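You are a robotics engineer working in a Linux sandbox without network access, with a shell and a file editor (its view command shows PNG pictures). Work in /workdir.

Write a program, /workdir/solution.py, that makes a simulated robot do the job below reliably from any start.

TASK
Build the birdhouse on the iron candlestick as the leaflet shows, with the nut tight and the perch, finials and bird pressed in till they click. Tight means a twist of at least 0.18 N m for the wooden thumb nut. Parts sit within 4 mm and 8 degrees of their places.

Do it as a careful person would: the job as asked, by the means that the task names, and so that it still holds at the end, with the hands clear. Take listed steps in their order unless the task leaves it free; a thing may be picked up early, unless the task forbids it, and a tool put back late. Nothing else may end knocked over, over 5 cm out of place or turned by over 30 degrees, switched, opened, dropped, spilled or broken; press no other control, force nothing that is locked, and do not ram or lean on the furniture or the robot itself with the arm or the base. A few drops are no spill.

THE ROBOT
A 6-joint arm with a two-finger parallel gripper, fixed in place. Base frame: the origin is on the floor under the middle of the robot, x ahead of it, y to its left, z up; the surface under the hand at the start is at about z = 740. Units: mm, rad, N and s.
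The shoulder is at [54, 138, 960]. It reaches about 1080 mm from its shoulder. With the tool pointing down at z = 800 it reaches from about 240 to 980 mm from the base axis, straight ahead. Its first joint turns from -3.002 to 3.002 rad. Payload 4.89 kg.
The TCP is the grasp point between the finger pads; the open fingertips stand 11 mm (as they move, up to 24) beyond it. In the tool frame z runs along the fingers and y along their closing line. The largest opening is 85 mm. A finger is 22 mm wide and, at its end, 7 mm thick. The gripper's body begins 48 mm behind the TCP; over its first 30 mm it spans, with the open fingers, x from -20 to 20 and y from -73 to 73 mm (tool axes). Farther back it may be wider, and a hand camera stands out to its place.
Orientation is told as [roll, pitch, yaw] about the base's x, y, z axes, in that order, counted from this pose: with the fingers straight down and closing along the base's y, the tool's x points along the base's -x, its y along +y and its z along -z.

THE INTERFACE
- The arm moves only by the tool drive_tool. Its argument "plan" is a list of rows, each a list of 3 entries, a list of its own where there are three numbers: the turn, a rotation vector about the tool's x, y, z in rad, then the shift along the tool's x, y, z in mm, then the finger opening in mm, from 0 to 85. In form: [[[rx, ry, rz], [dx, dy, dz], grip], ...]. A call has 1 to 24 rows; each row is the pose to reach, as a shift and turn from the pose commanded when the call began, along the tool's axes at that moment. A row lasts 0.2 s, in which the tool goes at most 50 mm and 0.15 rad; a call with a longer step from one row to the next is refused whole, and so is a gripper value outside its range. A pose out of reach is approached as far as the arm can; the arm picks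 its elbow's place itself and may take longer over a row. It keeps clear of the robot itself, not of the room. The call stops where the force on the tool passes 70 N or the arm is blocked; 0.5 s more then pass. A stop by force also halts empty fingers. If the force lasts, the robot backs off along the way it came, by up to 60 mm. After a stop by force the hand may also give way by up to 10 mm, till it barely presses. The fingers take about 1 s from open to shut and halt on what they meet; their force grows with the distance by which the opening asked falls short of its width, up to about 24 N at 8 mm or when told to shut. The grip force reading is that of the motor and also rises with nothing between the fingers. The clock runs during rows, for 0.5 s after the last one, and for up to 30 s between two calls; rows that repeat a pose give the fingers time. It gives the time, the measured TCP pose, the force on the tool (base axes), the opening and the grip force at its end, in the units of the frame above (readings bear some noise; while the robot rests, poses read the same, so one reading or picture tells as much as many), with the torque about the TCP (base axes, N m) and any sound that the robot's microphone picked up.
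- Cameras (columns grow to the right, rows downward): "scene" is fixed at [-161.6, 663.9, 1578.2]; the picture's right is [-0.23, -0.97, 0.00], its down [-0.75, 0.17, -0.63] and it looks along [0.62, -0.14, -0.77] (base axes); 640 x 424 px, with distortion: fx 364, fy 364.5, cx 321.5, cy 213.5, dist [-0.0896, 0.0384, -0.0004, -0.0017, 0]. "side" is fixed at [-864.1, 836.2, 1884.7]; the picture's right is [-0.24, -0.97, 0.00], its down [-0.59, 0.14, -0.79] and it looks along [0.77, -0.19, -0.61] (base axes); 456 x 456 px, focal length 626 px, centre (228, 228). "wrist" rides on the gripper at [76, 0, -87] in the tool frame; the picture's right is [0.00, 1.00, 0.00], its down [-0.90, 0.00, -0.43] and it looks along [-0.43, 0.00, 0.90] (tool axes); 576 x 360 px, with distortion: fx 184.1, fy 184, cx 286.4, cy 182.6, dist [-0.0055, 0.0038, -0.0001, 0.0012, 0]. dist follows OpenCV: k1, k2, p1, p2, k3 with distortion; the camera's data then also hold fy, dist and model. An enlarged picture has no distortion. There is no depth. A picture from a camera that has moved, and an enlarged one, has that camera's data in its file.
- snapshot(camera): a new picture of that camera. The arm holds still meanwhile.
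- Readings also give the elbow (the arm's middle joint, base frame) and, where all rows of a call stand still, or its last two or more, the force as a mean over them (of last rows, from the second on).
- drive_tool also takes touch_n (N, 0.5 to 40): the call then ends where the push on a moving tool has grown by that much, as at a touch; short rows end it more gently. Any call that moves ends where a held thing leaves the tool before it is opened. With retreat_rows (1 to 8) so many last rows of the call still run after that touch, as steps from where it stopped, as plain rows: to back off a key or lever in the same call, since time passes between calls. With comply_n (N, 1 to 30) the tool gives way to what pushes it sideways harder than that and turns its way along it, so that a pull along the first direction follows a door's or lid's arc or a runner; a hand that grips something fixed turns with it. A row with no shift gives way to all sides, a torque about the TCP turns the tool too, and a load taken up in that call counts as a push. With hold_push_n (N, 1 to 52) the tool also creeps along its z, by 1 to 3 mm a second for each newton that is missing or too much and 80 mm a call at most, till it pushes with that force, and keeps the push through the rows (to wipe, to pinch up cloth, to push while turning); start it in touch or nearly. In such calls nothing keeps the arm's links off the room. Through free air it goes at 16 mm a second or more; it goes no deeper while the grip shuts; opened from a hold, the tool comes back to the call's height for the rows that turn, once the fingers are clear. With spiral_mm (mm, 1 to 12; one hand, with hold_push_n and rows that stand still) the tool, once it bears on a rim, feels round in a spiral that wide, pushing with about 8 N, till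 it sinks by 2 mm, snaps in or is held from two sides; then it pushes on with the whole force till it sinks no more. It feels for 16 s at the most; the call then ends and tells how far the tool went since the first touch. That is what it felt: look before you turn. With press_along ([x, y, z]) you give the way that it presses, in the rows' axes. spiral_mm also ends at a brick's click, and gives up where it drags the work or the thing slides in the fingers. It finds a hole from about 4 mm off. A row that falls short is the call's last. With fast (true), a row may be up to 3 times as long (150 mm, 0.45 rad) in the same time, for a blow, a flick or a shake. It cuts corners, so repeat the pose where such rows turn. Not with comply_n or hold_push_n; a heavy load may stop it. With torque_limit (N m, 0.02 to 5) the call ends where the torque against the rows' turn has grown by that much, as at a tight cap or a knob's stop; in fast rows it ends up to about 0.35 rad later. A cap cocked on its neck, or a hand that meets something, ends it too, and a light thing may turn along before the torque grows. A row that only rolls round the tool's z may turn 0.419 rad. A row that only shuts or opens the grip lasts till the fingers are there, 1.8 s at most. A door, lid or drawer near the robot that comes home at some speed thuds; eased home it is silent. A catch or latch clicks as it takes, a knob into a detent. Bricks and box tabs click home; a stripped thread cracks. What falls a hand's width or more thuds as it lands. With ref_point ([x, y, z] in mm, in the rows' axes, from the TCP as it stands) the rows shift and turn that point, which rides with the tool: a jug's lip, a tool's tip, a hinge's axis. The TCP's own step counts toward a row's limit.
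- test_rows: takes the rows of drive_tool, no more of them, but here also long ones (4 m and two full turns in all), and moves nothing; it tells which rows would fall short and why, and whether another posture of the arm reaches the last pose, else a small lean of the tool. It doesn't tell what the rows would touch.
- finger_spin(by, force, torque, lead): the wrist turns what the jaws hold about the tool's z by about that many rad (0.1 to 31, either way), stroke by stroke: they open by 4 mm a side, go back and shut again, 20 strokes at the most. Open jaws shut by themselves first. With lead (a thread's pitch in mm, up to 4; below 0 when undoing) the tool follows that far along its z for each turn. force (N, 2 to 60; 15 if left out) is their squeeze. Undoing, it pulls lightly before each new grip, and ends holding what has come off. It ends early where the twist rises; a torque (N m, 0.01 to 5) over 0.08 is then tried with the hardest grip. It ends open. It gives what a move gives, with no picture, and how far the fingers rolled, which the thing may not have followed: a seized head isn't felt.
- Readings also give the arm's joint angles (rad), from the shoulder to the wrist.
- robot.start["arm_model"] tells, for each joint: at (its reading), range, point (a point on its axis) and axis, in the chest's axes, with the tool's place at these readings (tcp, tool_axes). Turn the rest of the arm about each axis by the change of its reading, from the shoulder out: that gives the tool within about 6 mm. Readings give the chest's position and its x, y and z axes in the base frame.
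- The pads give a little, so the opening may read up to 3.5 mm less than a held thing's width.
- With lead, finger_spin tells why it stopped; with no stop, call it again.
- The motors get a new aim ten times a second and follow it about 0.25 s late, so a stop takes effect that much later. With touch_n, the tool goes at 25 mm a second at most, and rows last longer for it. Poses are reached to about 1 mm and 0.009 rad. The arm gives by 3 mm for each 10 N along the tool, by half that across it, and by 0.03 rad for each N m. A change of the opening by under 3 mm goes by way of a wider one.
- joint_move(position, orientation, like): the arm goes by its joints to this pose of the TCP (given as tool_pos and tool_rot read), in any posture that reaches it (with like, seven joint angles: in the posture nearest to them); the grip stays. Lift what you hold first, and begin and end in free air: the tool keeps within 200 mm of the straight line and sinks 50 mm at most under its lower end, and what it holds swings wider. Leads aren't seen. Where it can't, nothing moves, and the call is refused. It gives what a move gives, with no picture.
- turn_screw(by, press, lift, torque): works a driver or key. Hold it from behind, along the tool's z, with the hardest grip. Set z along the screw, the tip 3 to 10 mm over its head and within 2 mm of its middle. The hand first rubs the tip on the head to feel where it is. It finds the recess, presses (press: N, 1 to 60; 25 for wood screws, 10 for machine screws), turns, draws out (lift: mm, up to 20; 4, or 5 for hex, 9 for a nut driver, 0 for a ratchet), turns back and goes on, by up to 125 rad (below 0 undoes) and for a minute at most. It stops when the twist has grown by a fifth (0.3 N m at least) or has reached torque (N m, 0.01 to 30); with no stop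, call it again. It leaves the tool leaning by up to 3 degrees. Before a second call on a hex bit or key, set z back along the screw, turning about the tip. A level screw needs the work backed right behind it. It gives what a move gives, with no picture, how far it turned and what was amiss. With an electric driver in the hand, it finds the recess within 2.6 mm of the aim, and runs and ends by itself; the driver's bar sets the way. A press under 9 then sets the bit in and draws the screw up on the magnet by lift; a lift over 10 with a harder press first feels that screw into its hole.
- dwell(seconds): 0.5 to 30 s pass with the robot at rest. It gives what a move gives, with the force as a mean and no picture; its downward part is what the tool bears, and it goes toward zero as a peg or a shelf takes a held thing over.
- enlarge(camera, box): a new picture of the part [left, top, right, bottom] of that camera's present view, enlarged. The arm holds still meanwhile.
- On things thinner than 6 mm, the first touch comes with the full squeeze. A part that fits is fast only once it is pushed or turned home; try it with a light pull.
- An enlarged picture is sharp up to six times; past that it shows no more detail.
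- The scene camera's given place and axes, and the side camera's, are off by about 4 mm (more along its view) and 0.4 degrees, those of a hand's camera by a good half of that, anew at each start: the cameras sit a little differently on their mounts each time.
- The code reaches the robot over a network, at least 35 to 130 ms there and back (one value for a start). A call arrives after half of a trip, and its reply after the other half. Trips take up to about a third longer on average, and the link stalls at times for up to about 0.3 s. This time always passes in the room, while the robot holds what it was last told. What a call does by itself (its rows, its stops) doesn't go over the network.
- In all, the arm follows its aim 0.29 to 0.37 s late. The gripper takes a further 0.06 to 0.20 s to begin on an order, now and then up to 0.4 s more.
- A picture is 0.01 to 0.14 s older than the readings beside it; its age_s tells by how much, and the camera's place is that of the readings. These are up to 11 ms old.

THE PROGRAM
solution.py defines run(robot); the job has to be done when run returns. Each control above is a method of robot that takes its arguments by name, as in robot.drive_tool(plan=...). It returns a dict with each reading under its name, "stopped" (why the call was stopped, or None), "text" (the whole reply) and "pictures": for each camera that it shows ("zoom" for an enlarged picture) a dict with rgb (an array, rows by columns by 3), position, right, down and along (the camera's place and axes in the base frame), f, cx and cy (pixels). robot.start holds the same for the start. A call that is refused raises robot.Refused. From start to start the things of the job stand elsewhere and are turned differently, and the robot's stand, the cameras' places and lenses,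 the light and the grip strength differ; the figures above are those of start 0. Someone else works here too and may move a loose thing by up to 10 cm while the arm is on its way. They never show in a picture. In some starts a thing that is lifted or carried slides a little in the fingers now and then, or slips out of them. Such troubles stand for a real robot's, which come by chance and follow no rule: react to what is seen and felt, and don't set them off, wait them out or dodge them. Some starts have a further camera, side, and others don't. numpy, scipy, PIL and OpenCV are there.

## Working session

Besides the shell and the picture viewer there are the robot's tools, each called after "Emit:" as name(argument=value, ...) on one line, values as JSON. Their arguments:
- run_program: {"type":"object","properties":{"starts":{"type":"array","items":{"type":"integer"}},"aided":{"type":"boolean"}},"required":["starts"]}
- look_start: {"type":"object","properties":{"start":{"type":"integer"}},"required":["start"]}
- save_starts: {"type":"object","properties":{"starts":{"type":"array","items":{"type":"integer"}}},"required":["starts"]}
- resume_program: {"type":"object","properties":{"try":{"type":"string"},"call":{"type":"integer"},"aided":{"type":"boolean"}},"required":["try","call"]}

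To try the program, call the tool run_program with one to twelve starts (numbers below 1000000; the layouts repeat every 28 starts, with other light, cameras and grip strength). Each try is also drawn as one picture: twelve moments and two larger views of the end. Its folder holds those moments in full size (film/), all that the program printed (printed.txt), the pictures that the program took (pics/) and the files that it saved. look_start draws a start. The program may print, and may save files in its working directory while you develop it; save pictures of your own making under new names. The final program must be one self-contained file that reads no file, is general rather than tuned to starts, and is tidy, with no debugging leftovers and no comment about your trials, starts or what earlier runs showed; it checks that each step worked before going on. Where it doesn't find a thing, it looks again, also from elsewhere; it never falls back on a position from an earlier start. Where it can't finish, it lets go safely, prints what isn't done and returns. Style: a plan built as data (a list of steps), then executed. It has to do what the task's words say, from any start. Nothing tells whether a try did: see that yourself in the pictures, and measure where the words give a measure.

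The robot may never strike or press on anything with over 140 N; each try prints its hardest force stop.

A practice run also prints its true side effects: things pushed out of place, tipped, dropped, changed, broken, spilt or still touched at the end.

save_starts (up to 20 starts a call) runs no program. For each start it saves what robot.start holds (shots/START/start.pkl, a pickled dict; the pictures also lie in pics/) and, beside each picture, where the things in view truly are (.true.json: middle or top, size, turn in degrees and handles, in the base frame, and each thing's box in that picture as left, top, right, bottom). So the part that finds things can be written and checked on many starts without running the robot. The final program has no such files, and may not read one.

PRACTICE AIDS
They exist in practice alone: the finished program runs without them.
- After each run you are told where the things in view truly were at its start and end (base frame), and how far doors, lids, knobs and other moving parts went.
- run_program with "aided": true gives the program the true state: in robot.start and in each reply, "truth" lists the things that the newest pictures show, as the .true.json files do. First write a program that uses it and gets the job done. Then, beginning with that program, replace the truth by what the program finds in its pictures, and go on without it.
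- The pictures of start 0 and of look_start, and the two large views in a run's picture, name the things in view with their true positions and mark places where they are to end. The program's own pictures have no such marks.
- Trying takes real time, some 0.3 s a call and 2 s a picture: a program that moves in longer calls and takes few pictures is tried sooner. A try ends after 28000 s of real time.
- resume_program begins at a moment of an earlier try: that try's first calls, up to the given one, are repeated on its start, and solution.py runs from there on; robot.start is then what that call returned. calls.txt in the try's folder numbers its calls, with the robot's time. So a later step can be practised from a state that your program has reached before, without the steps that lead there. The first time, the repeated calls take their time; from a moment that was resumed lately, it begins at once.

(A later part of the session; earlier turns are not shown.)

Emit:
run_program(starts=[57,58,59,60,61,62,63,64,65,66,67,68])

```text
start 57: the program ran to its end; ended at 1461 s after 866 calls; force stops 0; side effects: none; picture: runs/029_start57/film.png
truly, at the start (base frame, mm): iron candlestick middle [611.0, 650.0, 787.0], turned -165.0 degrees; birdhouse floor middle [347.0, 629.0, 753.0], turned 142.0 degrees; plain back gable middle [429.0, 924.0, 815.0], turned -29.0 degrees; front gable middle [555.0, 853.0, 816.0], turned -29.0 degrees; side wall middle [792.0, 530.0, 784.0], turned -32.0 degrees; side wall middle [884.0, 473.0, 784.0], turned -32.0 degrees; birdhouse roof middle [667.0, 387.0, 786.0], turned 34.0 degrees; fence picket middle [685.0, 239.0, 773.0], turned -53.0 degrees; fence picket middle [725.0, 269.0, 773.0], turned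 -53.0 degrees; fence picket middle [765.0, 299.0, 773.0], turned -53.0 degrees; fence picket middle [714.0, 201.0, 773.0], turned -53.0 degrees; fence picket middle [754.0, 231.0, 773.0], turned -53.0 degrees; fence picket middle [794.0, 261.0, 773.0], turned -53.0 degrees; wooden thumb nut middle [469.0, 463.0, 749.0], turned -168.0 degrees; pine perch middle [227.0, 820.0, 777.0], turned -54.0 degrees; ridge finial middle [292.0, 867.0, 774.0], turned -54.0 degrees
truly, at the end (base frame, mm): iron candlestick middle [611.0, 649.0, 787.0], turned -165.0 degrees; birdhouse floor middle [590.0, 643.0, 828.0], turned -75.0 degrees; plain back gable middle [650.0, 659.0, 882.0], turned 105.0 degrees; front gable middle [573.0, 638.0, 883.0], turned -75.0 degrees; side wall middle [622.0, 610.0, 865.0], turned 15.0 degrees; side wall middle [601.0, 688.0, 865.0], turned 15.0 degrees; birdhouse roof middle [612.0, 649.0, 929.0], turned 105.0 degrees; fence picket middle [526.0, 606.0, 844.0], turned -75.0 degrees; fence picket middle [532.0, 585.0, 844.0], turned -74.0 degrees; fence picket middle [538.0, 564.0, 844.0], turned -75.0 degrees; fence picket middle [516.0, 643.0, 844.0], turned 105.0 degrees; fence picket middle [511.0, 664.0, 844.0], turned -75.0 degrees; fence picket middle [504.0, 685.0, 844.0], turned 105.0 degrees; wooden thumb nut middle [611.0, 649.0, 836.0], turned -141.0 degrees; pine perch middle [551.0, 633.0, 867.0], turned -75.0 degrees; ridge finial middle [564.0, 636.0, 987.0], turned -48.0 degrees
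#96 drag gable rack [-21. -37.]
#475 travel Trouble the picket 5 slipped out
#503 found picket 5 at [740. 208. 761.] up [ 0.  1. -0.] in None
#621 set Trouble the picket 3 does not go in
The birdhouse is built.
calls 866 real 2510

start 58: the program ran to its end; ended at 1527 s after 924 calls; force stops 0; side effects: none; picture: runs/029_start58/film.png
truly, at the start (base frame, mm): iron candlestick middle [633.0, 570.0, 787.0], turned -56.0 degrees; birdhouse floor middle [389.0, 611.0, 753.0], turned 31.0 degrees; plain back gable middle [420.0, 837.0, 815.0], turned -42.0 degrees; front gable middle [527.0, 741.0, 816.0], turned -42.0 degrees; side wall middle [770.0, 459.0, 784.0], turned -44.0 degrees; side wall middle [847.0, 383.0, 784.0], turned -44.0 degrees; birdhouse roof middle [610.0, 321.0, 786.0], turned 144.0 degrees; fence picket middle [686.0, 163.0, 773.0], turned -23.0 degrees; fence picket middle [706.0, 209.0, 773.0], turned -23.0 degrees; fence picket middle [726.0, 255.0, 773.0], turned -23.0 degrees; fence picket middle [730.0, 144.0, 773.0], turned -23.0 degrees; fence picket middle [750.0, 190.0, 773.0], turned -23.0 degrees; fence picket middle [770.0, 236.0, 773.0], turned -23.0 degrees; wooden thumb nut middle [481.0, 486.0, 749.0], turned -117.0 degrees; pine perch middle [237.0, 738.0, 777.0], turned -31.0 degrees; ridge finial middle [278.0, 807.0, 774.0], turned -31.0 degrees
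truly, at the end (base frame, mm): iron candlestick middle [632.0, 569.0, 787.0], turned -55.0 degrees; birdhouse floor middle [614.0, 556.0, 828.0], turned -55.0 degrees; plain back gable middle [665.0, 591.0, 882.0], turned 125.0 degrees; front gable middle [599.0, 546.0, 883.0], turned -55.0 degrees; side wall middle [656.0, 536.0, 865.0], turned 35.0 degrees; side wall middle [610.0, 602.0, 865.0], turned 35.0 degrees; birdhouse roof middle [631.0, 568.0, 929.0], turned 125.0 degrees; fence picket middle [566.0, 500.0, 844.0], turned -55.0 degrees; fence picket middle [544.0, 531.0, 844.0], turned 125.0 degrees; fence picket middle [532.0, 549.0, 844.0], turned 124.0 degrees; fence picket middle [578.0, 482.0, 844.0], turned -56.0 degrees; fence picket middle [591.0, 463.0, 844.0], turned -55.0 degrees; fence picket middle [519.0, 567.0, 844.0], turned 125.0 degrees; wooden thumb nut middle [632.0, 569.0, 836.0], turned -129.0 degrees; pine perch middle [581.0, 533.0, 867.0], turned -55.0 degrees; ridge finial middle [590.0, 540.0, 987.0], turned -86.0 degrees
#46 travel Trouble the floor slipped out
#74 found floor at [395. 603. 754.] up [-0. -0.  1.] in None
#94 travel Trouble the floor slipped out
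#121 found floor at [413. 592. 754.] up [ 0. -0.  1.] in None
#326 travel Trouble the wall 2 slipped out
#353 found wall 2 at [810. 372. 759.] up [-0.27 -0.94  0.23] in None
#409 found wall 2 at [391. 586. 779.] up [0. 0. 1.] in None
The birdhouse is built.
calls 924 real 2543

start 59: the program ran to its end; ended at 1199 s after 686 calls; force stops 0; side effects: none; picture: runs/029_start59/film.png
truly, at the start (base frame, mm): iron candlestick middle [470.0, 623.0, 787.0], turned -134.0 degrees; birdhouse floor middle [241.0, 640.0, 753.0], turned -53.0 degrees; plain back gable middle [366.0, 923.0, 815.0], turned -20.0 degrees; front gable middle [501.0, 874.0, 816.0], turned -20.0 degrees; side wall middle [652.0, 560.0, 784.0], turned -54.0 degrees; side wall middle [715.0, 472.0, 784.0], turned -54.0 degrees; birdhouse roof middle [522.0, 390.0, 786.0], turned -154.0 degrees; fence picket middle [585.0, 260.0, 773.0], turned -40.0 degrees; fence picket middle [617.0, 298.0, 773.0], turned -40.0 degrees; fence picket middle [649.0, 337.0, 773.0], turned -40.0 degrees; fence picket middle [622.0, 229.0, 773.0], turned -40.0 degrees; fence picket middle [654.0, 268.0, 773.0], turned -40.0 degrees; fence picket middle [686.0, 306.0, 773.0], turned -40.0 degrees; wooden thumb nut middle [354.0, 421.0, 749.0], turned -8.0 degrees; pine perch middle [166.0, 844.0, 777.0], turned -38.0 degrees; ridge finial middle [214.0, 907.0, 774.0], turned -38.0 degrees
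truly, at the end (base frame, mm): iron candlestick middle [469.0, 623.0, 787.0], turned -134.0 degrees; birdhouse floor middle [454.0, 607.0, 828.0], turned -44.0 degrees; plain back gable middle [498.0, 652.0, 882.0], turned 136.0 degrees; front gable middle [443.0, 595.0, 882.0], turned -44.0 degrees; side wall middle [441.0, 651.0, 865.0], turned 46.0 degrees; side wall middle [499.0, 595.0, 865.0], turned 46.0 degrees; birdhouse roof middle [470.0, 623.0, 929.0], turned 136.0 degrees; fence picket middle [418.0, 542.0, 844.0], turned -44.0 degrees; fence picket middle [434.0, 527.0, 844.0], turned -44.0 degrees; fence picket middle [450.0, 512.0, 844.0], turned 136.0 degrees; fence picket middle [391.0, 569.0, 844.0], turned 136.0 degrees; fence picket middle [375.0, 584.0, 844.0], turned 136.0 degrees; fence picket middle [360.0, 599.0, 844.0], turned 136.0 degrees; wooden thumb nut middle [469.0, 623.0, 836.0], turned -4.0 degrees; pine perch middle [427.0, 578.0, 867.0], turned -44.0 degrees; ridge finial middle [435.0, 587.0, 986.0], turned -43.0 degrees
The birdhouse is built.
calls 686 real 2204

start 60: the program ran to its end; ended at 1119 s after 675 calls; force stops 0; side effects: none; picture: runs/029_start60/film.png
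truly, at the start (base frame, mm): iron candlestick middle [543.0, 617.0, 787.0], turned -58.0 degrees; birdhouse floor middle [281.0, 634.0, 753.0], turned 135.0 degrees; plain back gable middle [279.0, 884.0, 815.0], turned -41.0 degrees; front gable middle [388.0, 791.0, 816.0], turned -41.0 degrees; side wall middle [685.0, 521.0, 784.0], turned -36.0 degrees; side wall middle [772.0, 457.0, 784.0], turned -36.0 degrees; birdhouse roof middle [594.0, 391.0, 786.0], turned -9.0 degrees; fence picket middle [670.0, 281.0, 773.0], turned -47.0 degrees; fence picket middle [707.0, 315.0, 773.0], turned -47.0 degrees; fence picket middle [743.0, 349.0, 773.0], turned -47.0 degrees; fence picket middle [702.0, 246.0, 773.0], turned -47.0 degrees; fence picket middle [739.0, 280.0, 773.0], turned -47.0 degrees; fence picket middle [776.0, 314.0, 773.0], turned -47.0 degrees; wooden thumb nut middle [462.0, 308.0, 749.0], turned 6.0 degrees; pine perch middle [95.0, 768.0, 777.0], turned -65.0 degrees; ridge finial middle [168.0, 803.0, 774.0], turned -65.0 degrees
truly, at the end (base frame, mm): iron candlestick middle [543.0, 617.0, 787.0], turned -58.0 degrees; birdhouse floor middle [524.0, 605.0, 828.0], turned -58.0 degrees; plain back gable middle [577.0, 638.0, 882.0], turned 122.0 degrees; front gable middle [509.0, 596.0, 883.0], turned -58.0 degrees; side wall middle [565.0, 583.0, 865.0], turned 31.0 degrees; side wall middle [523.0, 651.0, 865.0], turned 31.0 degrees; birdhouse roof middle [543.0, 617.0, 929.0], turned -59.0 degrees; fence picket middle [473.0, 551.0, 844.0], turned -58.0 degrees; fence picket middle [484.0, 533.0, 844.0], turned -58.0 degrees; fence picket middle [496.0, 514.0, 844.0], turned -58.0 degrees; fence picket middle [453.0, 584.0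, 844.0], turned 122.0 degrees; fence picket middle [441.0, 603.0, 844.0], turned 122.0 degrees; fence picket middle [430.0, 621.0, 844.0], turned 122.0 degrees; wooden thumb nut middle [543.0, 617.0, 836.0], turned 24.0 degrees; pine perch middle [490.0, 584.0, 867.0], turned -58.0 degrees; ridge finial middle [500.0, 591.0, 987.0], turned -118.0 degrees
The birdhouse is built.
calls 675 real 1967

start 61: the program ran to its end; ended at 1511 s after 832 calls; force stops 0; side effects: none; picture: runs/029_start61/film.png
truly, at the start (base frame, mm): iron candlestick middle [475.0, 669.0, 787.0], turned -45.0 degrees; birdhouse floor middle [321.0, 766.0, 753.0], turned -140.0 degrees; plain back gable middle [368.0, 934.0, 815.0], turned -44.0 degrees; front gable middle [471.0, 833.0, 816.0], turned -44.0 degrees; side wall middle [648.0, 687.0, 784.0], turned -39.0 degrees; side wall middle [733.0, 620.0, 784.0], turned -39.0 degrees; birdhouse roof middle [582.0, 520.0, 786.0], turned 133.0 degrees; fence picket middle [602.0, 354.0, 773.0], turned -54.0 degrees; fence picket middle [643.0, 384.0, 773.0], turned -54.0 degrees; fence picket middle [683.0, 413.0, 773.0], turned -54.0 degrees; fence picket middle [631.0, 315.0, 773.0], turned -54.0 degrees; fence picket middle [671.0, 345.0, 773.0], turned -54.0 degrees; fence picket middle [711.0, 375.0, 773.0], turned -54.0 degrees; wooden thumb nut middle [184.0, 709.0, 749.0], turned 51.0 degrees; pine perch middle [108.0, 875.0, 777.0], turned -76.0 degrees; ridge finial middle [185.0, 895.0, 774.0], turned -76.0 degrees
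truly, at the end (base frame, mm): iron candlestick middle [475.0, 668.0, 787.0], turned -48.0 degrees; birdhouse floor middle [458.0, 653.0, 828.0], turned -48.0 degrees; plain back gable middle [504.0, 695.0, 882.0], turned 132.0 degrees; front gable middle [444.0, 641.0, 883.0], turned -48.0 degrees; side wall middle [502.0, 639.0, 865.0], turned 42.0 degrees; side wall middle [448.0, 698.0, 865.0], turned -138.0 degrees; birdhouse roof middle [474.0, 667.0, 929.0], turned 132.0 degrees; fence picket middle [418.0, 591.0, 844.0], turned -48.0 degrees; fence picket middle [432.0, 574.0, 844.0], turned -47.0 degrees; fence picket middle [447.0, 558.0, 844.0], turned -48.0 degrees; fence picket middle [392.0, 619.0, 844.0], turned 132.0 degrees; fence picket middle [377.0, 635.0, 844.0], turned 132.0 degrees; fence picket middle [363.0, 652.0, 844.0], turned 132.0 degrees; wooden thumb nut middle [475.0, 668.0, 836.0], turned -20.0 degrees; pine perch middle [428.0, 626.0, 867.0], turned -47.0 degrees; ridge finial middle [437.0, 634.0, 987.0], turned -107.0 degrees
#446 travel Trouble the picket 2 slipped out
#473 found picket 2 at [673. 456. 743.] up [-0.  1. -0.] in None
#525 found picket 2 at [267. 705. 743.] up [0. 1. 0.] in None
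The birdhouse is built.
calls 832 real 2495

start 62: the program ran to its end; ended at 1357 s after 783 calls; force stops 0; side effects: none; picture: runs/029_start62/film.png
truly, at the start (base frame, mm): iron candlestick middle [577.0, 507.0, 787.0], turned -166.0 degrees; birdhouse floor middle [396.0, 608.0, 753.0], turned -52.0 degrees; plain back gable middle [595.0, 832.0, 815.0], turned -20.0 degrees; front gable middle [731.0, 783.0, 816.0], turned -20.0 degrees; side wall middle [779.0, 542.0, 784.0], turned -50.0 degrees; side wall middle [849.0, 460.0, 784.0], turned -50.0 degrees; birdhouse roof middle [714.0, 387.0, 786.0], turned 52.0 degrees; fence picket middle [744.0, 226.0, 773.0], turned -37.0 degrees; fence picket middle [774.0, 266.0, 773.0], turned -37.0 degrees; fence picket middle [804.0, 306.0, 773.0], turned -37.0 degrees; fence picket middle [783.0, 197.0, 773.0], turned -37.0 degrees; fence picket middle [813.0, 237.0, 773.0], turned -37.0 degrees; fence picket middle [843.0, 277.0, 773.0], turned -37.0 degrees; wooden thumb nut middle [645.0, 298.0, 749.0], turned -145.0 degrees; pine perch middle [328.0, 788.0, 777.0], turned -38.0 degrees; ridge finial middle [378.0, 850.0, 774.0], turned -38.0 degrees
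truly, at the end (base frame, mm): iron candlestick middle [577.0, 507.0, 787.0], turned -166.0 degrees; birdhouse floor middle [555.0, 502.0, 828.0], turned -76.0 degrees; plain back gable middle [616.0, 517.0, 882.0], turned 104.0 degrees; front gable middle [538.0, 497.0, 883.0], turned -75.0 degrees; side wall middle [588.0, 469.0, 865.0], turned 15.0 degrees; side wall middle [568.0, 546.0, 865.0], turned 14.0 degrees; birdhouse roof middle [576.0, 507.0, 929.0], turned 104.0 degrees; fence picket middle [491.0, 465.0, 844.0], turned -76.0 degrees; fence picket middle [496.0, 444.0, 844.0], turned -76.0 degrees; fence picket middle [501.0, 423.0, 844.0], turned 104.0 degrees; fence picket middle [482.0, 503.0, 844.0], turned 104.0 degrees; fence picket middle [476.0, 524.0, 844.0], turned 104.0 degrees; fence picket middle [470.0, 545.0, 844.0], turned 104.0 degrees; wooden thumb nut middle [577.0, 507.0, 836.0], turned -91.0 degrees; pine perch middle [516.0, 491.0, 867.0], turned -76.0 degrees; ridge finial middle [528.0, 495.0, 987.0], turned -76.0 degrees
#105 drag gable rack [-14. -39.]
#206 travel Trouble the wall 1 slipped out
#232 found wall 1 at [776. 540. 783.] up [-0.02 -0.14  0.99] in wall rack
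The birdhouse is built.
calls 783 real 2459

start 63: the program ran to its end; ended at 1138 s after 669 calls; force stops 0; side effects: none; picture: runs/029_start63/film.png
truly, at the start (base frame, mm): iron candlestick middle [433.0, 551.0, 787.0], turned 19.0 degrees; birdhouse floor middle [366.0, 749.0, 753.0], turned -137.0 degrees; plain back gable middle [365.0, 983.0, 815.0], turned -36.0 degrees; front gable middle [482.0, 898.0, 816.0], turned -36.0 degrees; side wall middle [708.0, 622.0, 784.0], turned -45.0 degrees; side wall middle [784.0, 545.0, 784.0], turned -45.0 degrees; birdhouse roof middle [627.0, 495.0, 786.0], turned -128.0 degrees; fence picket middle [672.0, 344.0, 773.0], turned -36.0 degrees; fence picket middle [702.0, 384.0, 773.0], turned -36.0 degrees; fence picket middle [731.0, 424.0, 773.0], turned -36.0 degrees; fence picket middle [711.0, 315.0, 773.0], turned -36.0 degrees; fence picket middle [740.0, 356.0, 773.0], turned -36.0 degrees; fence picket middle [770.0, 396.0, 773.0], turned -36.0 degrees; wooden thumb nut middle [166.0, 748.0, 749.0], turned -42.0 degrees; pine perch middle [206.0, 839.0, 777.0], turned -32.0 degrees; ridge finial middle [247.0, 907.0, 774.0], turned -32.0 degrees
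truly, at the end (base frame, mm): iron candlestick middle [433.0, 550.0, 787.0], turned 19.0 degrees; birdhouse floor middle [412.0, 542.0, 828.0], turned -71.0 degrees; plain back gable middle [471.0, 563.0, 882.0], turned 109.0 degrees; front gable middle [396.0, 537.0, 882.0], turned -71.0 degrees; side wall middle [447.0, 512.0, 865.0], turned 19.0 degrees; side wall middle [421.0, 588.0, 865.0], turned 19.0 degrees; birdhouse roof middle [433.0, 550.0, 929.0], turned -71.0 degrees; fence picket middle [351.0, 501.0, 844.0], turned -71.0 degrees; fence picket middle [358.0, 480.0, 844.0], turned -71.0 degrees; fence picket middle [365.0, 460.0, 844.0], turned -71.0 degrees; fence picket middle [339.0, 537.0, 844.0], turned 109.0 degrees; fence picket middle [331.0, 557.0, 844.0], turned 109.0 degrees; fence picket middle [324.0, 578.0, 844.0], turned 109.0 degrees; wooden thumb nut middle [433.0, 550.0, 836.0], turned -68.0 degrees; pine perch middle [374.0, 529.0, 867.0], turned -71.0 degrees; ridge finial middle [385.0, 533.0, 986.0], turned -41.0 degrees
#95 drag gable rack [-25. -34.]
The birdhouse is built.
calls 669 real 2009

start 64: the program ran to its end; ended at 1226 s after 695 calls; force stops 0; side effects: none; picture: runs/029_start64/film.png
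truly, at the start (base frame, mm): iron candlestick middle [619.0, 684.0, 787.0], turned 127.0 degrees; birdhouse floor middle [354.0, 674.0, 753.0], turned 139.0 degrees; plain back gable middle [366.0, 950.0, 815.0], turned -49.0 degrees; front gable middle [460.0, 840.0, 816.0], turned -49.0 degrees; side wall middle [789.0, 573.0, 784.0], turned -58.0 degrees; side wall middle [846.0, 482.0, 784.0], turned -58.0 degrees; birdhouse roof middle [653.0, 458.0, 786.0], turned -125.0 degrees; fence picket middle [709.0, 292.0, 773.0], turned -36.0 degrees; fence picket middle [738.0, 332.0, 773.0], turned -36.0 degrees; fence picket middle [767.0, 372.0, 773.0], turned -36.0 degrees; fence picket middle [747.0, 263.0, 773.0], turned -36.0 degrees; fence picket middle [777.0, 304.0, 773.0], turned -36.0 degrees; fence picket middle [806.0, 344.0, 773.0], turned -36.0 degrees; wooden thumb nut middle [540.0, 387.0, 749.0], turned -119.0 degrees; pine perch middle [174.0, 791.0, 777.0], turned -29.0 degrees; ridge finial middle [213.0, 861.0, 774.0], turned -29.0 degrees
truly, at the end (base frame, mm): iron candlestick middle [619.0, 684.0, 787.0], turned 127.0 degrees; birdhouse floor middle [601.0, 670.0, 828.0], turned -53.0 degrees; plain back gable middle [651.0, 708.0, 882.0], turned 127.0 degrees; front gable middle [588.0, 660.0, 882.0], turned -53.0 degrees; side wall middle [596.0, 716.0, 865.0], turned -143.0 degrees; side wall middle [644.0, 652.0, 865.0], turned 37.0 degrees; birdhouse roof middle [620.0, 684.0, 929.0], turned -53.0 degrees; fence picket middle [555.0, 613.0, 844.0], turned -53.0 degrees; fence picket middle [568.0, 594.0, 844.0], turned -53.0 degrees; fence picket middle [581.0, 577.0, 844.0], turned -53.0 degrees; fence picket middle [532.0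, 643.0, 844.0], turned 127.0 degrees; fence picket middle [519.0, 661.0, 844.0], turned 127.0 degrees; fence picket middle [506.0, 678.0, 844.0], turned 127.0 degrees; wooden thumb nut middle [619.0, 684.0, 836.0], turned -104.0 degrees; pine perch middle [569.0, 646.0, 867.0], turned -53.0 degrees; ridge finial middle [580.0, 654.0, 986.0], turned -53.0 degrees
The birdhouse is built.
calls 695 real 2211

start 65: the program ran to its end; ended at 1151 s after 673 calls; force stops 0; side effects: none; picture: runs/029_start65/film.png
truly, at the start (base frame, mm): iron candlestick middle [528.0, 719.0, 787.0], turned 84.0 degrees; birdhouse floor middle [258.0, 674.0, 753.0], turned -56.0 degrees; plain back gable middle [326.0, 993.0, 815.0], turned -46.0 degrees; front gable middle [427.0, 890.0, 816.0], turned -46.0 degrees; side wall middle [660.0, 610.0, 784.0], turned -29.0 degrees; side wall middle [754.0, 557.0, 784.0], turned -29.0 degrees; birdhouse roof middle [571.0, 424.0, 786.0], turned -10.0 degrees; fence picket middle [682.0, 301.0, 773.0], turned -37.0 degrees; fence picket middle [712.0, 340.0, 773.0], turned -37.0 degrees; fence picket middle [742.0, 380.0, 773.0], turned -37.0 degrees; fence picket middle [720.0, 272.0, 773.0], turned -37.0 degrees; fence picket middle [750.0, 311.0, 773.0], turned -37.0 degrees; fence picket middle [780.0, 351.0, 773.0], turned -37.0 degrees; wooden thumb nut middle [416.0, 491.0, 749.0], turned 129.0 degrees; pine perch middle [148.0, 830.0, 777.0], turned -42.0 degrees; ridge finial middle [202.0, 889.0, 774.0], turned -42.0 degrees
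truly, at the end (base frame, mm): iron candlestick middle [528.0, 718.0, 787.0], turned 84.0 degrees; birdhouse floor middle [525.0, 696.0, 828.0], turned -6.0 degrees; plain back gable middle [532.0, 758.0, 882.0], turned 174.0 degrees; front gable middle [524.0, 678.0, 883.0], turned -6.0 degrees; side wall middle [567.0, 715.0, 865.0], turned -96.0 degrees; side wall middle [488.0, 723.0, 865.0], turned 84.0 degrees; birdhouse roof middle [528.0, 717.0, 929.0], turned -6.0 degrees; fence picket middle [536.0, 623.0, 844.0], turned -6.0 degrees; fence picket middle [558.0, 620.0, 844.0], turned -6.0 degrees; fence picket middle [580.0, 618.0, 844.0], turned -6.0 degrees; fence picket middle [499.0, 627.0, 844.0], turned 174.0 degrees; fence picket middle [477.0, 629.0, 844.0], turned 174.0 degrees; fence picket middle [455.0, 631.0, 844.0], turned 174.0 degrees; wooden thumb nut middle [528.0, 718.0, 836.0], turned 120.0 degrees; pine perch middle [521.0, 655.0, 867.0], turned 173.0 degrees; ridge finial middle [522.0, 667.0, 987.0], turned -66.0 degrees
#101 drag gable rack [-30. -29.]
The birdhouse is built.
calls 673 real 2050

start 66: the program ran to its end; ended at 1934 s after 1092 calls; force stops 0; side effects: none; picture: runs/029_start66/film.png
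truly, at the start (base frame, mm): iron candlestick middle [606.0, 618.0, 787.0], turned -76.0 degrees; birdhouse floor middle [344.0, 593.0, 753.0], turned -63.0 degrees; plain back gable middle [389.0, 893.0, 815.0], turned -26.0 degrees; front gable middle [518.0, 831.0, 816.0], turned -26.0 degrees; side wall middle [762.0, 556.0, 784.0], turned -46.0 degrees; side wall middle [836.0, 478.0, 784.0], turned -46.0 degrees; birdhouse roof middle [542.0, 334.0, 786.0], turned -45.0 degrees; fence picket middle [626.0, 208.0, 773.0], turned -42.0 degrees; fence picket middle [660.0, 245.0, 773.0], turned -42.0 degrees; fence picket middle [694.0, 282.0, 773.0], turned -42.0 degrees; fence picket middle [662.0, 175.0, 773.0], turned -42.0 degrees; fence picket middle [695.0, 212.0, 773.0], turned -42.0 degrees; fence picket middle [729.0, 249.0, 773.0], turned -42.0 degrees; wooden thumb nut middle [531.0, 482.0, 749.0], turned 120.0 degrees; pine perch middle [181.0, 709.0, 777.0], turned -40.0 degrees; ridge finial middle [232.0, 771.0, 774.0], turned -40.0 degrees
truly, at the end (base frame, mm): iron candlestick middle [606.0, 618.0, 787.0], turned -76.0 degrees; birdhouse floor middle [584.0, 612.0, 828.0], turned -76.0 degrees; plain back gable middle [644.0, 627.0, 882.0], turned 104.0 degrees; front gable middle [567.0, 608.0, 883.0], turned -76.0 degrees; side wall middle [616.0, 579.0, 865.0], turned 13.0 degrees; side wall middle [597.0, 656.0, 865.0], turned 14.0 degrees; birdhouse roof middle [606.0, 618.0, 929.0], turned -76.0 degrees; fence picket middle [519.0, 577.0, 844.0], turned -76.0 degrees; fence picket middle [524.0, 555.0, 844.0], turned -76.0 degrees; fence picket middle [529.0, 534.0, 844.0], turned 104.0 degrees; fence picket middle [510.0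, 614.0, 844.0], turned 104.0 degrees; fence picket middle [504.0, 636.0, 844.0], turned 104.0 degrees; fence picket middle [499.0, 657.0, 844.0], turned 104.0 degrees; wooden thumb nut middle [606.0, 618.0, 836.0], turned 80.0 degrees; pine perch middle [545.0, 603.0, 867.0], turned -76.0 degrees; ridge finial middle [558.0, 606.0, 987.0], turned -107.0 degrees
#46 travel Trouble the floor slipped out
#74 found floor at [428. 631. 754.] up [0. 0. 1.] in None
#151 drag gable rack [-18. -38.]
#803 set Trouble the bird does not go in
#845 set Trouble the bird does not go in
#857 travel Trouble the bird slipped out
#886 found bird at [502. 603. 749.] up [0.12 0.96 0.25] in None
#947 found bird at [542. 363. 751.] up [-0.12  0.96  0.24] in None
#979 set Trouble the bird slipped out
#1006 found bird at [ 98. 726. 751.] up [-0.12  0.96  0.25] in None
The birdhouse is built.
calls 1092 real 3191

start 67: the program ran to its end; ended at 1329 s after 819 calls; force stops 0; side effects: none; picture: runs/029_start67/film.png
truly, at the start (base frame, mm): iron candlestick middle [542.0, 590.0, 787.0], turned 125.0 degrees; birdhouse floor middle [296.0, 679.0, 753.0], turned -67.0 degrees; plain back gable middle [319.0, 926.0, 815.0], turned -52.0 degrees; front gable middle [407.0, 812.0, 816.0], turned -52.0 degrees; side wall middle [723.0, 518.0, 784.0], turned -52.0 degrees; side wall middle [790.0, 434.0, 784.0], turned -52.0 degrees; birdhouse roof middle [542.0, 347.0, 786.0], turned -127.0 degrees; fence picket middle [669.0, 171.0, 773.0], turned -8.0 degrees; fence picket middle [675.0, 221.0, 773.0], turned -8.0 degrees; fence picket middle [682.0, 270.0, 773.0], turned -8.0 degrees; fence picket middle [716.0, 165.0, 773.0], turned -8.0 degrees; fence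 picket middle [723.0, 214.0, 773.0], turned -8.0 degrees; fence picket middle [730.0, 264.0, 773.0], turned -8.0 degrees; wooden thumb nut middle [364.0, 529.0, 749.0], turned 29.0 degrees; pine perch middle [130.0, 800.0, 777.0], turned -47.0 degrees; ridge finial middle [189.0, 854.0, 774.0], turned -47.0 degrees
truly, at the end (base frame, mm): iron candlestick middle [542.0, 590.0, 787.0], turned 125.0 degrees; birdhouse floor middle [524.0, 576.0, 828.0], turned -55.0 degrees; plain back gable middle [575.0, 612.0, 882.0], turned 125.0 degrees; front gable middle [509.0, 566.0, 883.0], turned -55.0 degrees; side wall middle [566.0, 557.0, 865.0], turned 35.0 degrees; side wall middle [520.0, 622.0, 865.0], turned 35.0 degrees; birdhouse roof middle [542.0, 589.0, 929.0], turned -55.0 degrees; fence picket middle [476.0, 520.0, 844.0], turned -55.0 degrees; fence picket middle [454.0, 551.0, 844.0], turned 125.0 degrees; fence picket middle [441.0, 569.0, 844.0], turned 125.0 degrees; fence picket middle [489.0, 502.0, 844.0], turned -55.0 degrees; fence picket middle [501.0, 484.0, 844.0], turned -55.0 degrees; fence picket middle [429.0, 587.0, 844.0], turned 125.0 degrees; wooden thumb nut middle [542.0, 590.0, 836.0], turned 40.0 degrees; pine perch middle [490.0, 553.0, 867.0], turned -55.0 degrees; ridge finial middle [501.0, 560.0, 987.0], turned -115.0 degrees
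#132 found nut at [303. 655. 748.] up [ 0. -0.  1.] in None
#577 travel Trouble the picket 1 slipped out
#604 found picket 1 at [730. 264. 773.] up [-0.01  0.01  1.  ] in picket rack
The birdhouse is built.
calls 819 real 2395

start 68: the program ran to its end; ended at 1640 s after 964 calls; force stops 0; side effects: none; picture: runs/029_start68/film.png
truly, at the start (base frame, mm): iron candlestick middle [566.0, 632.0, 787.0], turned -145.0 degrees; birdhouse floor middle [291.0, 574.0, 753.0], turned 76.0 degrees; plain back gable middle [329.0, 863.0, 815.0], turned -33.0 degrees; front gable middle [450.0, 786.0, 816.0], turned -33.0 degrees; side wall middle [687.0, 508.0, 784.0], turned -40.0 degrees; side wall middle [769.0, 438.0, 784.0], turned -40.0 degrees; birdhouse roof middle [580.0, 363.0, 786.0], turned 167.0 degrees; fence picket middle [709.0, 207.0, 773.0], turned -16.0 degrees; fence picket middle [722.0, 255.0, 773.0], turned -16.0 degrees; fence picket middle [736.0, 303.0, 773.0], turned -16.0 degrees; fence picket middle [755.0, 194.0, 773.0], turned -16.0 degrees; fence picket middle [769.0, 242.0, 773.0], turned -16.0 degrees; fence picket middle [782.0, 290.0, 773.0], turned -16.0 degrees; wooden thumb nut middle [478.0, 451.0, 749.0], turned -74.0 degrees; pine perch middle [139.0, 761.0, 777.0], turned -55.0 degrees; ridge finial middle [205.0, 806.0, 774.0], turned -55.0 degrees
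truly, at the end (base frame, mm): iron candlestick middle [566.0, 632.0, 787.0], turned -144.0 degrees; birdhouse floor middle [548.0, 618.0, 828.0], turned -54.0 degrees; plain back gable middle [599.0, 654.0, 882.0], turned 126.0 degrees; front gable middle [534.0, 608.0, 882.0], turned -54.0 degrees; side wall middle [591.0, 599.0, 865.0], turned 35.0 degrees; side wall middle [544.0, 664.0, 865.0], turned 36.0 degrees; birdhouse roof middle [567.0, 632.0, 929.0], turned 126.0 degrees; fence picket middle [502.0, 561.0, 844.0], turned -54.0 degrees; fence picket middle [479.0, 592.0, 844.0], turned 125.0 degrees; fence picket middle [466.0, 610.0, 844.0], turned 125.0 degrees; fence picket middle [514.0, 543.0, 844.0], turned 125.0 degrees; fence picket middle [527.0, 526.0, 844.0], turned -54.0 degrees; fence picket middle [453.0, 628.0, 844.0], turned 126.0 degrees; wooden thumb nut middle [566.0, 632.0, 836.0], turned -80.0 degrees; pine perch middle [516.0, 595.0, 867.0], turned -54.0 degrees; ridge finial middle [527.0, 603.0, 986.0], turned -85.0 degrees
#449 line_up Trouble the picket 4 could not be lined up
#537 line_up Trouble the picket 4 could not be lined up
#546 travel Trouble the picket 4 slipped out
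#573 found picket 4 at [710. 161. 743.] up [ 0. -1.  0.] in None
#625 found picket 4 at [311. 652. 743.] up [-0.  1.  0.] in None
The birdhouse is built.
calls 964 real 2700
```

```bash
cd /workdir; ls runs/029_start66 | grep -v '^[wsv][0-9]' | head -50; ls runs/029_start66/film; grep -n -E 'STEP|PICK|!!|RECOV|lined|left|snug|examine|refine|locate' runs/029_start68/log.txt | sed -n '/STEP 7/,/STEP 9/p' | cut -c1-150 | head -120
```

```text
calls.txt
drop_46.pkl
drop_857.pkl
drop_979.pkl
film
film.png
log.txt
pics
printed.txt
solution.py
step00_27.pkl
step01_117.pkl
step02_151.pkl
step03_196.pkl
step04_232.pkl
step05_267.pkl
step06_305.pkl
step07_350.pkl
step08_409.pkl
step09_446.pkl
step10_509.pkl
step11_546.pkl
step12_581.pkl
step13_632.pkl
step14_665.pkl
step15_703.pkl
step16_742.pkl
survey.jpg
00_0s.png
01_62s.png
02_102s.png
03_170s.png
04_237s.png
05_481s.png
06_663s.png
07_915s.png
08_1250s.png
09_1459s.png
10_1713s.png
11_1934s.png
259:STEP 7 call 277
260:PICK picket 1 -> floor cost 3.2 off 25 lean -0 w6 play 0 real 1093
265:  v50 locate picket rack ok 0.65 0.65 | 0.2 0.6 -0.3 / -0.0 -0.0 0.1
275:  v53 examine picket 1 ok 0.80 | 0.2 -0.3 1.4 / -0.3 -0.3 0.1
276:  snug 0.87 of 0.99
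279:  v54 locate candlestick ok 0.52 0.52 | 0.5 -0.1 0.3 / -0.1 0.1 -0.1
282:  snug 0.83 of 0.87
283:  v55 refine candlestick ok 0.56 | 0.3 -0.0 0.3 / -0.1 -0.1 -0.2
284:  lined up for floor
287:  left 0.4 -0.0 0.4 / -0.2 -0.1 0.1
292:STEP 8 call 312
293:PICK picket 2 -> floor cost 3.2 off 25 lean -0 w6 play 0 real 1153
297:  v57 locate picket rack ok 0.59 0.59 | -0.0 -0.1 -0.0 / -0.1 0.0 0.0
306:  v60 examine picket 2 ok 0.80 | -0.2 -0.2 1.4 / -0.0 -0.2 0.0
307:  snug 0.55 of 0.87
313:  v61 locate candlestick ok 0.56 0.56 | -0.2 -0.6 -0.4 / -0.1 0.0 0.1
316:  snug 0.49 of 0.55
317:  v62 refine candlestick ok 0.58 | -0.2 0.3 0.3 / -0.1 -0.0 -0.2
318:  lined up for floor
321:  left -0.3 -0.1 0.4 / -0.0 0.0 -0.1
326:STEP 9 call 348
```

View /workdir/runs/029_start66/film.png

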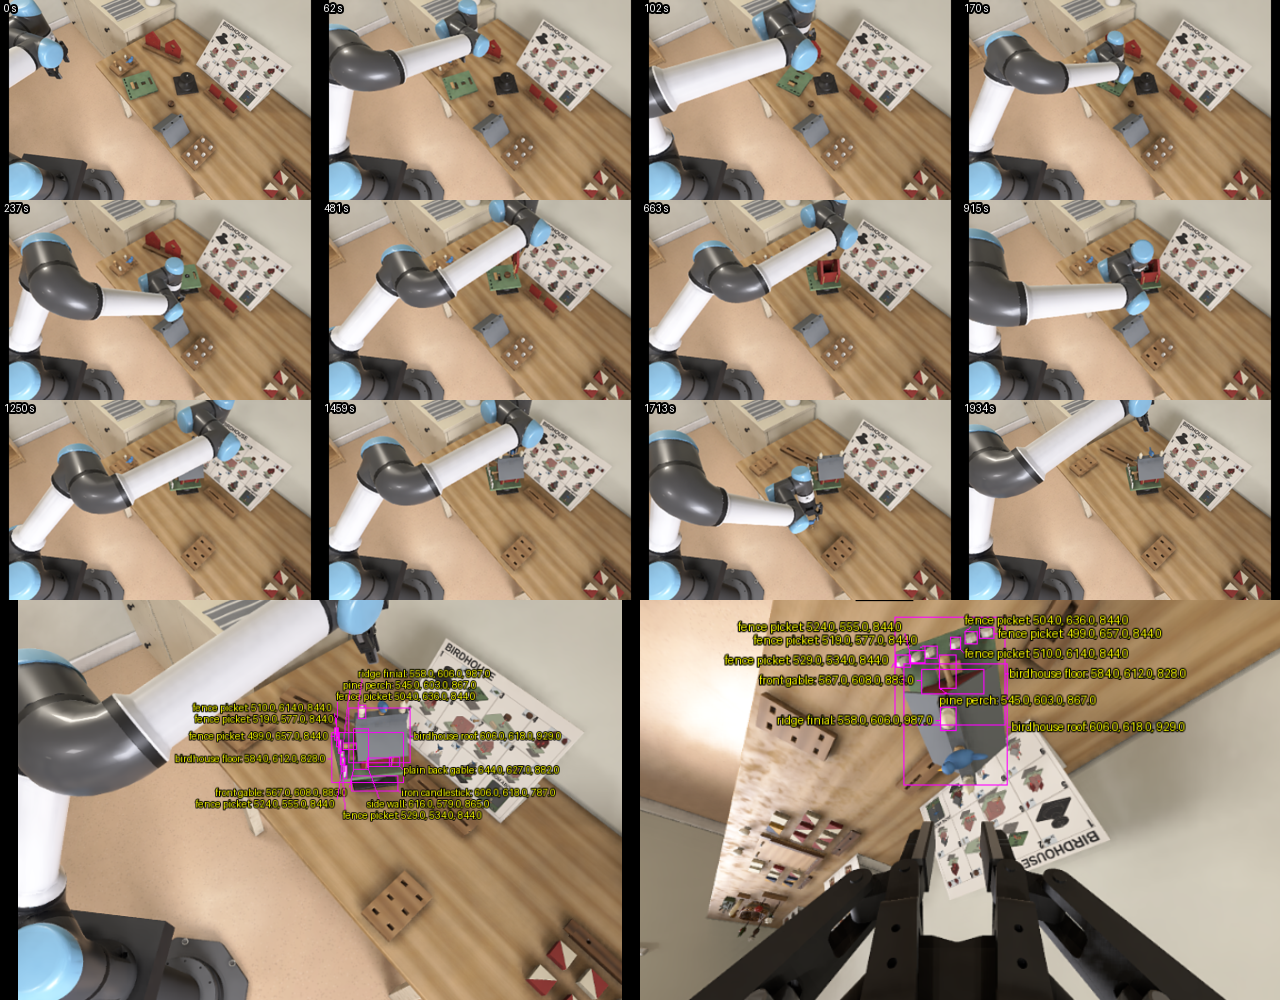

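```bash
cd /workdir; grep -E 'STEP|PICK|!!|RECOV|lined|left|snug|examine|refine|locate' runs/029_start68/log.txt | sed -n '/PICK picket 4/,/RECOVER /p' | cut -c1-130 | head -90
```

```text
PICK picket 4 -> floor cost 2.0 off 25 lean -0 w6 play 0 real 1219
  v64 locate picket rack ok 0.67 0.67 | 0.3 0.1 0.1 / 0.0 -0.0 -0.1
  v67 examine picket 4 ok 0.70 0.83 0.83 0.82 0.82 | -0.1 -0.6 1.4 / 0.0 -0.0 -0.0
  snug 0.00 of 0.55
  v68 locate candlestick ok 0.63 0.63 | 0.2 -0.0 -0.3 / -0.0 -0.0 0.2
  snug 0.00 of 0.00
  v70 examine picket 4 ok 0.89 | 0.2 0.1 -1.2 / 0.1 1.1 -0.0
  snug 0.00 of 0.00
  v71 locate candlestick ok 0.64 0.64 | -0.2 -0.2 0.0 / 0.0 0.0 0.0
  snug 0.00 of 0.00
  v73 examine picket 4 ok 0.85 | -0.2 -0.0 0.1 / -0.0 0.3 0.0
  snug 0.00 of 0.00
  v74 locate candlestick ok 0.64 0.64 | 0.2 0.3 -0.1 / -0.0 0.0 -0.1
  snug 0.00 of 0.00
  v76 examine picket 4 ok 0.86 | 0.3 -0.0 -0.0 / 0.0 -0.2 0.0
  snug 0.00 of 0.00
  v77 locate candlestick ok 0.61 0.61 | -0.1 -0.1 -0.1 / -0.0 -0.0 0.0
  snug 0.00 of 0.00
  v79 examine picket 4 ok 0.86 | -0.0 0.0 -0.4 / 0.0 0.0 -0.0
  snug 0.00 of 0.00
  v80 locate candlestick ok 0.62 0.61 | 0.1 0.0 0.1 / -0.0 0.0 0.1
  snug 0.00 of 0.00
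  v82 examine picket 4 ok 0.89 | 0.1 -0.0 0.1 / 0.0 -0.2 -0.0
  snug 0.00 of 0.00
  v83 locate candlestick ok 0.62 0.61 | -0.3 -0.0 -0.1 / -0.0 0.0 -0.0
  snug 0.00 of 0.00
  v85 examine picket 4 ok 0.88 | 0.2 -0.0 0.2 / 0.0 0.0 -0.0
  snug 0.00 of 0.00
  !! line_up Trouble the picket 4 could not be lined up
  v87 examine picket 4 ok 0.88 | 0.1 -0.0 -0.5 / -0.0 -0.6 0.0
  snug 0.00 of 0.00
  v88 locate candlestick ok 0.62 0.62 | 0.2 -0.0 0.0 / 0.0 -0.0 -0.0
  snug 0.00 of 0.00
  v90 examine picket 4 ok 0.88 | 0.0 -0.0 0.4 / -0.0 0.6 0.0
  snug 0.00 of 0.00
  v91 locate candlestick ok 0.61 0.61 | 0.1 0.1 -0.0 / 0.0 -0.0 -0.0
  snug 0.00 of 0.00
  v93 examine picket 4 ok 0.87 | -0.1 -0.0 -0.2 / 0.0 0.0 -0.0
  snug 0.00 of 0.00
  v94 locate candlestick ok 0.63 0.63 | -0.5 -0.1 0.1 / -0.0 0.1 0.1
  snug 0.00 of 0.00
  v96 examine picket 4 ok 0.88 | 0.0 0.0 -0.1 / 0.0 0.0 -0.0
  snug 0.00 of 0.00
  v97 locate candlestick ok 0.62 0.62 | 0.1 0.1 -0.1 / 0.0 -0.0 -0.0
  snug 0.00 of 0.00
  v99 examine picket 4 ok 0.88 | 0.3 0.0 -0.2 / 0.0 0.0 -0.0
  snug 0.00 of 0.00
  v100 locate candlestick ok 0.63 0.63 | 0.4 0.0 0.1 / 0.0 0.0 -0.1
  snug 0.00 of 0.00
  v102 examine picket 4 ok 0.88 | 0.3 0.0 -0.0 / 0.0 0.0 -0.0
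  snug 0.00 of 0.00
  v103 locate candlestick ok 0.63 0.63 | -0.4 -0.2 -0.1 / -0.0 0.0 0.1
  snug 0.00 of 0.00
  v105 examine picket 4 ok 0.86 | -0.0 -0.0 -0.0 / -0.0 -0.2 0.0
  snug 0.00 of 0.00
  !! line_up Trouble the picket 4 could not be lined up
  v107 examine picket 4 ok 0.86 | 0.0 0.0 -0.1 / 0.0 0.2 -0.0
  snug 0.00 of 0.00
  !! travel Trouble the picket 4 slipped out
RECOVER picket 4 710.0 207.6 815.2 / -0.2 -0.3 -15.8
PICK picket 4 -> None cost 9.7 off 45 lean 0 w14 play 0 real 1778
  v120 locate picket 4 ok 0.98 0.98 | 0.2 0.1 -0.4 / -0.0 -0.3 -0.0
  v123 examine picket 4 ok 0.83 | 0.1 -0.5 -0.0 / 0.1 -0.1 -0.5
  snug 1.00 of 0.00
  snug 0.96 of 1.00
  lined up for None
  left 0.7 -0.1 -0.7 / 0.2 -0.2 -0.0
RECOVER picket 4 329.5 671.3 743.3 / -41.5 -100.8 101.1
PICK picket 4 -> picket rack cost 6.6 off 32 lean 0 w14 play 0 real 1976
  v132 locate picket 4 ok 0.91 0.91 | -0.1 -0.0 0.3 / -0.0 -0.0 0.0
  v135 examine picket 4 ok 0.87 | -0.6 0.2 0.5 / 0.4 0.7 0.4
  snug 0.92 of 1.00
  v136 locate picket rack ok 0.66 0.66 | -0.2 -0.4 0.0 / 0.0 -0.0 0.0
  snug 0.99 of 0.92
  v137 refine picket rack ok 0.69 | -0.1 0.2 -0.0 / 0.0 0.0 0.0
  lined up for picket rack
  left -0.9 0.4 0.2 / 0.1 0.4 -0.1
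PICK picket 4 -> floor cost 1.9 off 25 lean 1 w6 play 0 real 2069
  v139 locate picket rack ok 0.61 0.61 | 0.6 0.5 -0.1 / -0.0 -0.0 -0.1
  v142 examine picket 4 ok 0.85 | -0.3 0.4 1.6 / 0.4 0.1 -0.2
  snug 0.98 of 0.92
  v143 locate candlestick ok 0.61 0.61 | 0.5 -0.3 0.0 / -0.0 -0.1 0.0
  snug 0.97 of 0.98
  v144 refine candlestick ok 0.62 | 0.0 -0.1 0.2 / -0.0 -0.0 0.0
  lined up for floor
  left 0.2 0.6 0.6 / 0.1 -0.1 -0.1
STEP 10 call 693
PICK picket 3 -> floor cost 2.0 off 25 lean -0 w6 play 0 real 2155
  v146 locate picket rack ok 0.64 0.64 | -0.3 -0.3 -0.2 / 0.0 0.0 0.0
  v149 examine picket 3 ok 0.75 | -0.0 -0.3 1.6 / -0.1 -0.2 0.1
```

```bash
cd /workdir; grep -E 'STEP|PICK|!!|RECOV|lined|left|snug|examine|refine|locate|check' runs/029_start66/log.txt | sed -n '/STEP 16/,$p' | cut -c1-130 | head -90
```

```text
STEP 16 call 742
PICK bird -> roof cost 0.3 off 0 lean -0 w23 play 0 real 2307
  v141 locate tray ok 0.66 0.66 | 0.3 -0.7 0.1 / 0.0 0.0 0.0
  v144 examine bird FAIL 0.51 | 0.0 0.0 0.0 / 0.0 -0.0 0.0
  v146 examine bird FAIL 0.52 | 0.0 0.0 0.0 / 0.0 -0.0 0.0
  v148 examine bird ok 0.54 | 1.1 -0.0 0.9 / 0.0 -3.6 0.1
  snug 0.51 of 0.84
  v149 locate candlestick ok 0.65 0.65 | 0.2 -0.5 -0.2 / 0.0 0.1 -0.1
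  snug 0.46 of 0.51
  v150 refine candlestick ok 0.69 | -0.3 0.3 0.0 / 0.0 0.1 0.0
  v151 refine roof ok 0.82 | 0.1 -0.1 0.0 / -0.1 -0.0 -0.0
  lined up for roof
  !! set Trouble the bird does not go in
  v153 examine bird ok 0.58 | -1.1 -0.1 -0.1 / 0.1 3.8 0.6
  snug 0.54 of 0.51
  v154 locate candlestick ok 0.76 0.76 | 0.2 0.3 -0.1 / -0.0 -0.1 -0.0
  snug 0.65 of 0.54
  v155 refine candlestick ok 0.75 | 0.1 0.2 0.1 / 0.0 0.0 0.0
  v156 refine roof ok 0.84 | 0.0 -0.0 0.0 / 0.0 -0.0 0.0
  lined up for roof
  !! set Trouble the bird does not go in
  v158 examine bird ok 0.60 | -1.0 0.1 0.6 / 0.1 1.3 0.1
  snug 0.60 of 0.54
    #855 t1492.0 drive 19  p[324.9, 685.9, 1101.6] F[-0.4, -0.4, -0.8] w0.0 stopped in row 12: the held thing left the tool; the c
  !! travel Trouble the bird slipped out
RECOVER bird 328.3 684.6 1067.1 / -2.7 -7.6 46.2
RECOVERED found bird at [502. 603. 749.] up [0.12 0.96 0.25] in None
PICK bird -> ROUGH cost 0.0 off 32 lean -0 w55 play 0 real 2665
  v171 locate bird ok 0.79 0.79 | -2.0 0.2 0.2 / 0.3 2.3 0.6
RECOVER bird 552.1 354.8 746.2 / 3.9 -102.1 -129.8
RECOVERED found bird at [542. 363. 751.] up [-0.12  0.96  0.24] in None
PICK bird -> tray cost 5.4 off 18 lean 5 w57 play 0 real 2845
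  v185 locate bird ok 0.71 0.68 | -0.5 -0.0 -0.1 / -0.1 1.1 0.3
  v188 examine bird ok 0.73 | 0.4 0.6 0.0 / 1.0 -0.5 -0.7
  snug 0.67 of 0.60
  v189 locate tray ok 0.71 0.72 | 0.6 0.8 -0.2 / 0.0 0.0 -0.0
  snug 0.64 of 0.67
  lined up for tray
    #977 t1744.9 drive 12 {'touch_n': 12} p[199.5, 711.2, 798.5] F[-1.0, 0.1, -0.1] w18.4 stopped in row 7: the held thing left th
  !! set Trouble the bird slipped out
RECOVER bird 182.3 708.9 765.5 / -0.1 0.1 -99.9
RECOVERED found bird at [ 98. 726. 751.] up [-0.12  0.96  0.25] in None
PICK bird -> tray cost 5.4 off 18 lean 6 w57 play 0 real 2983
  v202 locate bird ok 0.62 0.62 | -0.4 -0.0 -0.2 / -0.1 0.6 0.2
  v205 examine bird ok 0.83 | 0.3 2.1 0.5 / 4.9 -0.7 -0.2
  snug 0.87 of 0.67
  v206 locate tray ok 0.66 0.66 | -0.5 0.2 -0.0 / -0.0 0.0 0.1
  snug 0.80 of 0.87
  lined up for tray
  left 0.6 0.4 0.1 / -0.2 -0.2 0.1
  v207 check bird ok 0.82 0.82 | -0.3 0.7 0.2 / -1.0 -0.2 -0.5
  check True 1.1 1.1
PICK bird -> roof cost 0.4 off 1 lean -1 w23 play 0 real 3066
  v208 locate tray ok 0.66 0.65 | 0.2 0.4 0.1 / -0.0 0.0 0.2
  v211 examine bird ok 0.81 | 0.2 0.0 0.1 / -0.2 -0.5 -0.6
  snug 0.90 of 0.87
  v212 locate candlestick ok 0.72 0.72 | 0.1 0.4 0.3 / -0.1 0.2 -0.1
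  snug 0.91 of 0.90
  v213 refine candlestick ok 0.75 | -0.6 -0.5 0.3 / -0.1 0.1 -0.0
  v214 refine roof ok 0.86 | 0.0 0.2 -0.0 / 0.1 0.0 0.1
  lined up for roof
  left -0.4 -0.1 4.1 / 0.1 0.0 0.2
  left -0.8 -0.2 0.9 / 0.1 0.0 0.2
  v215 check bird ok 0.87 0.89 | -1.1 -0.1 0.3 / 0.0 -0.8 0.3
  check True 1.4 0.8
```

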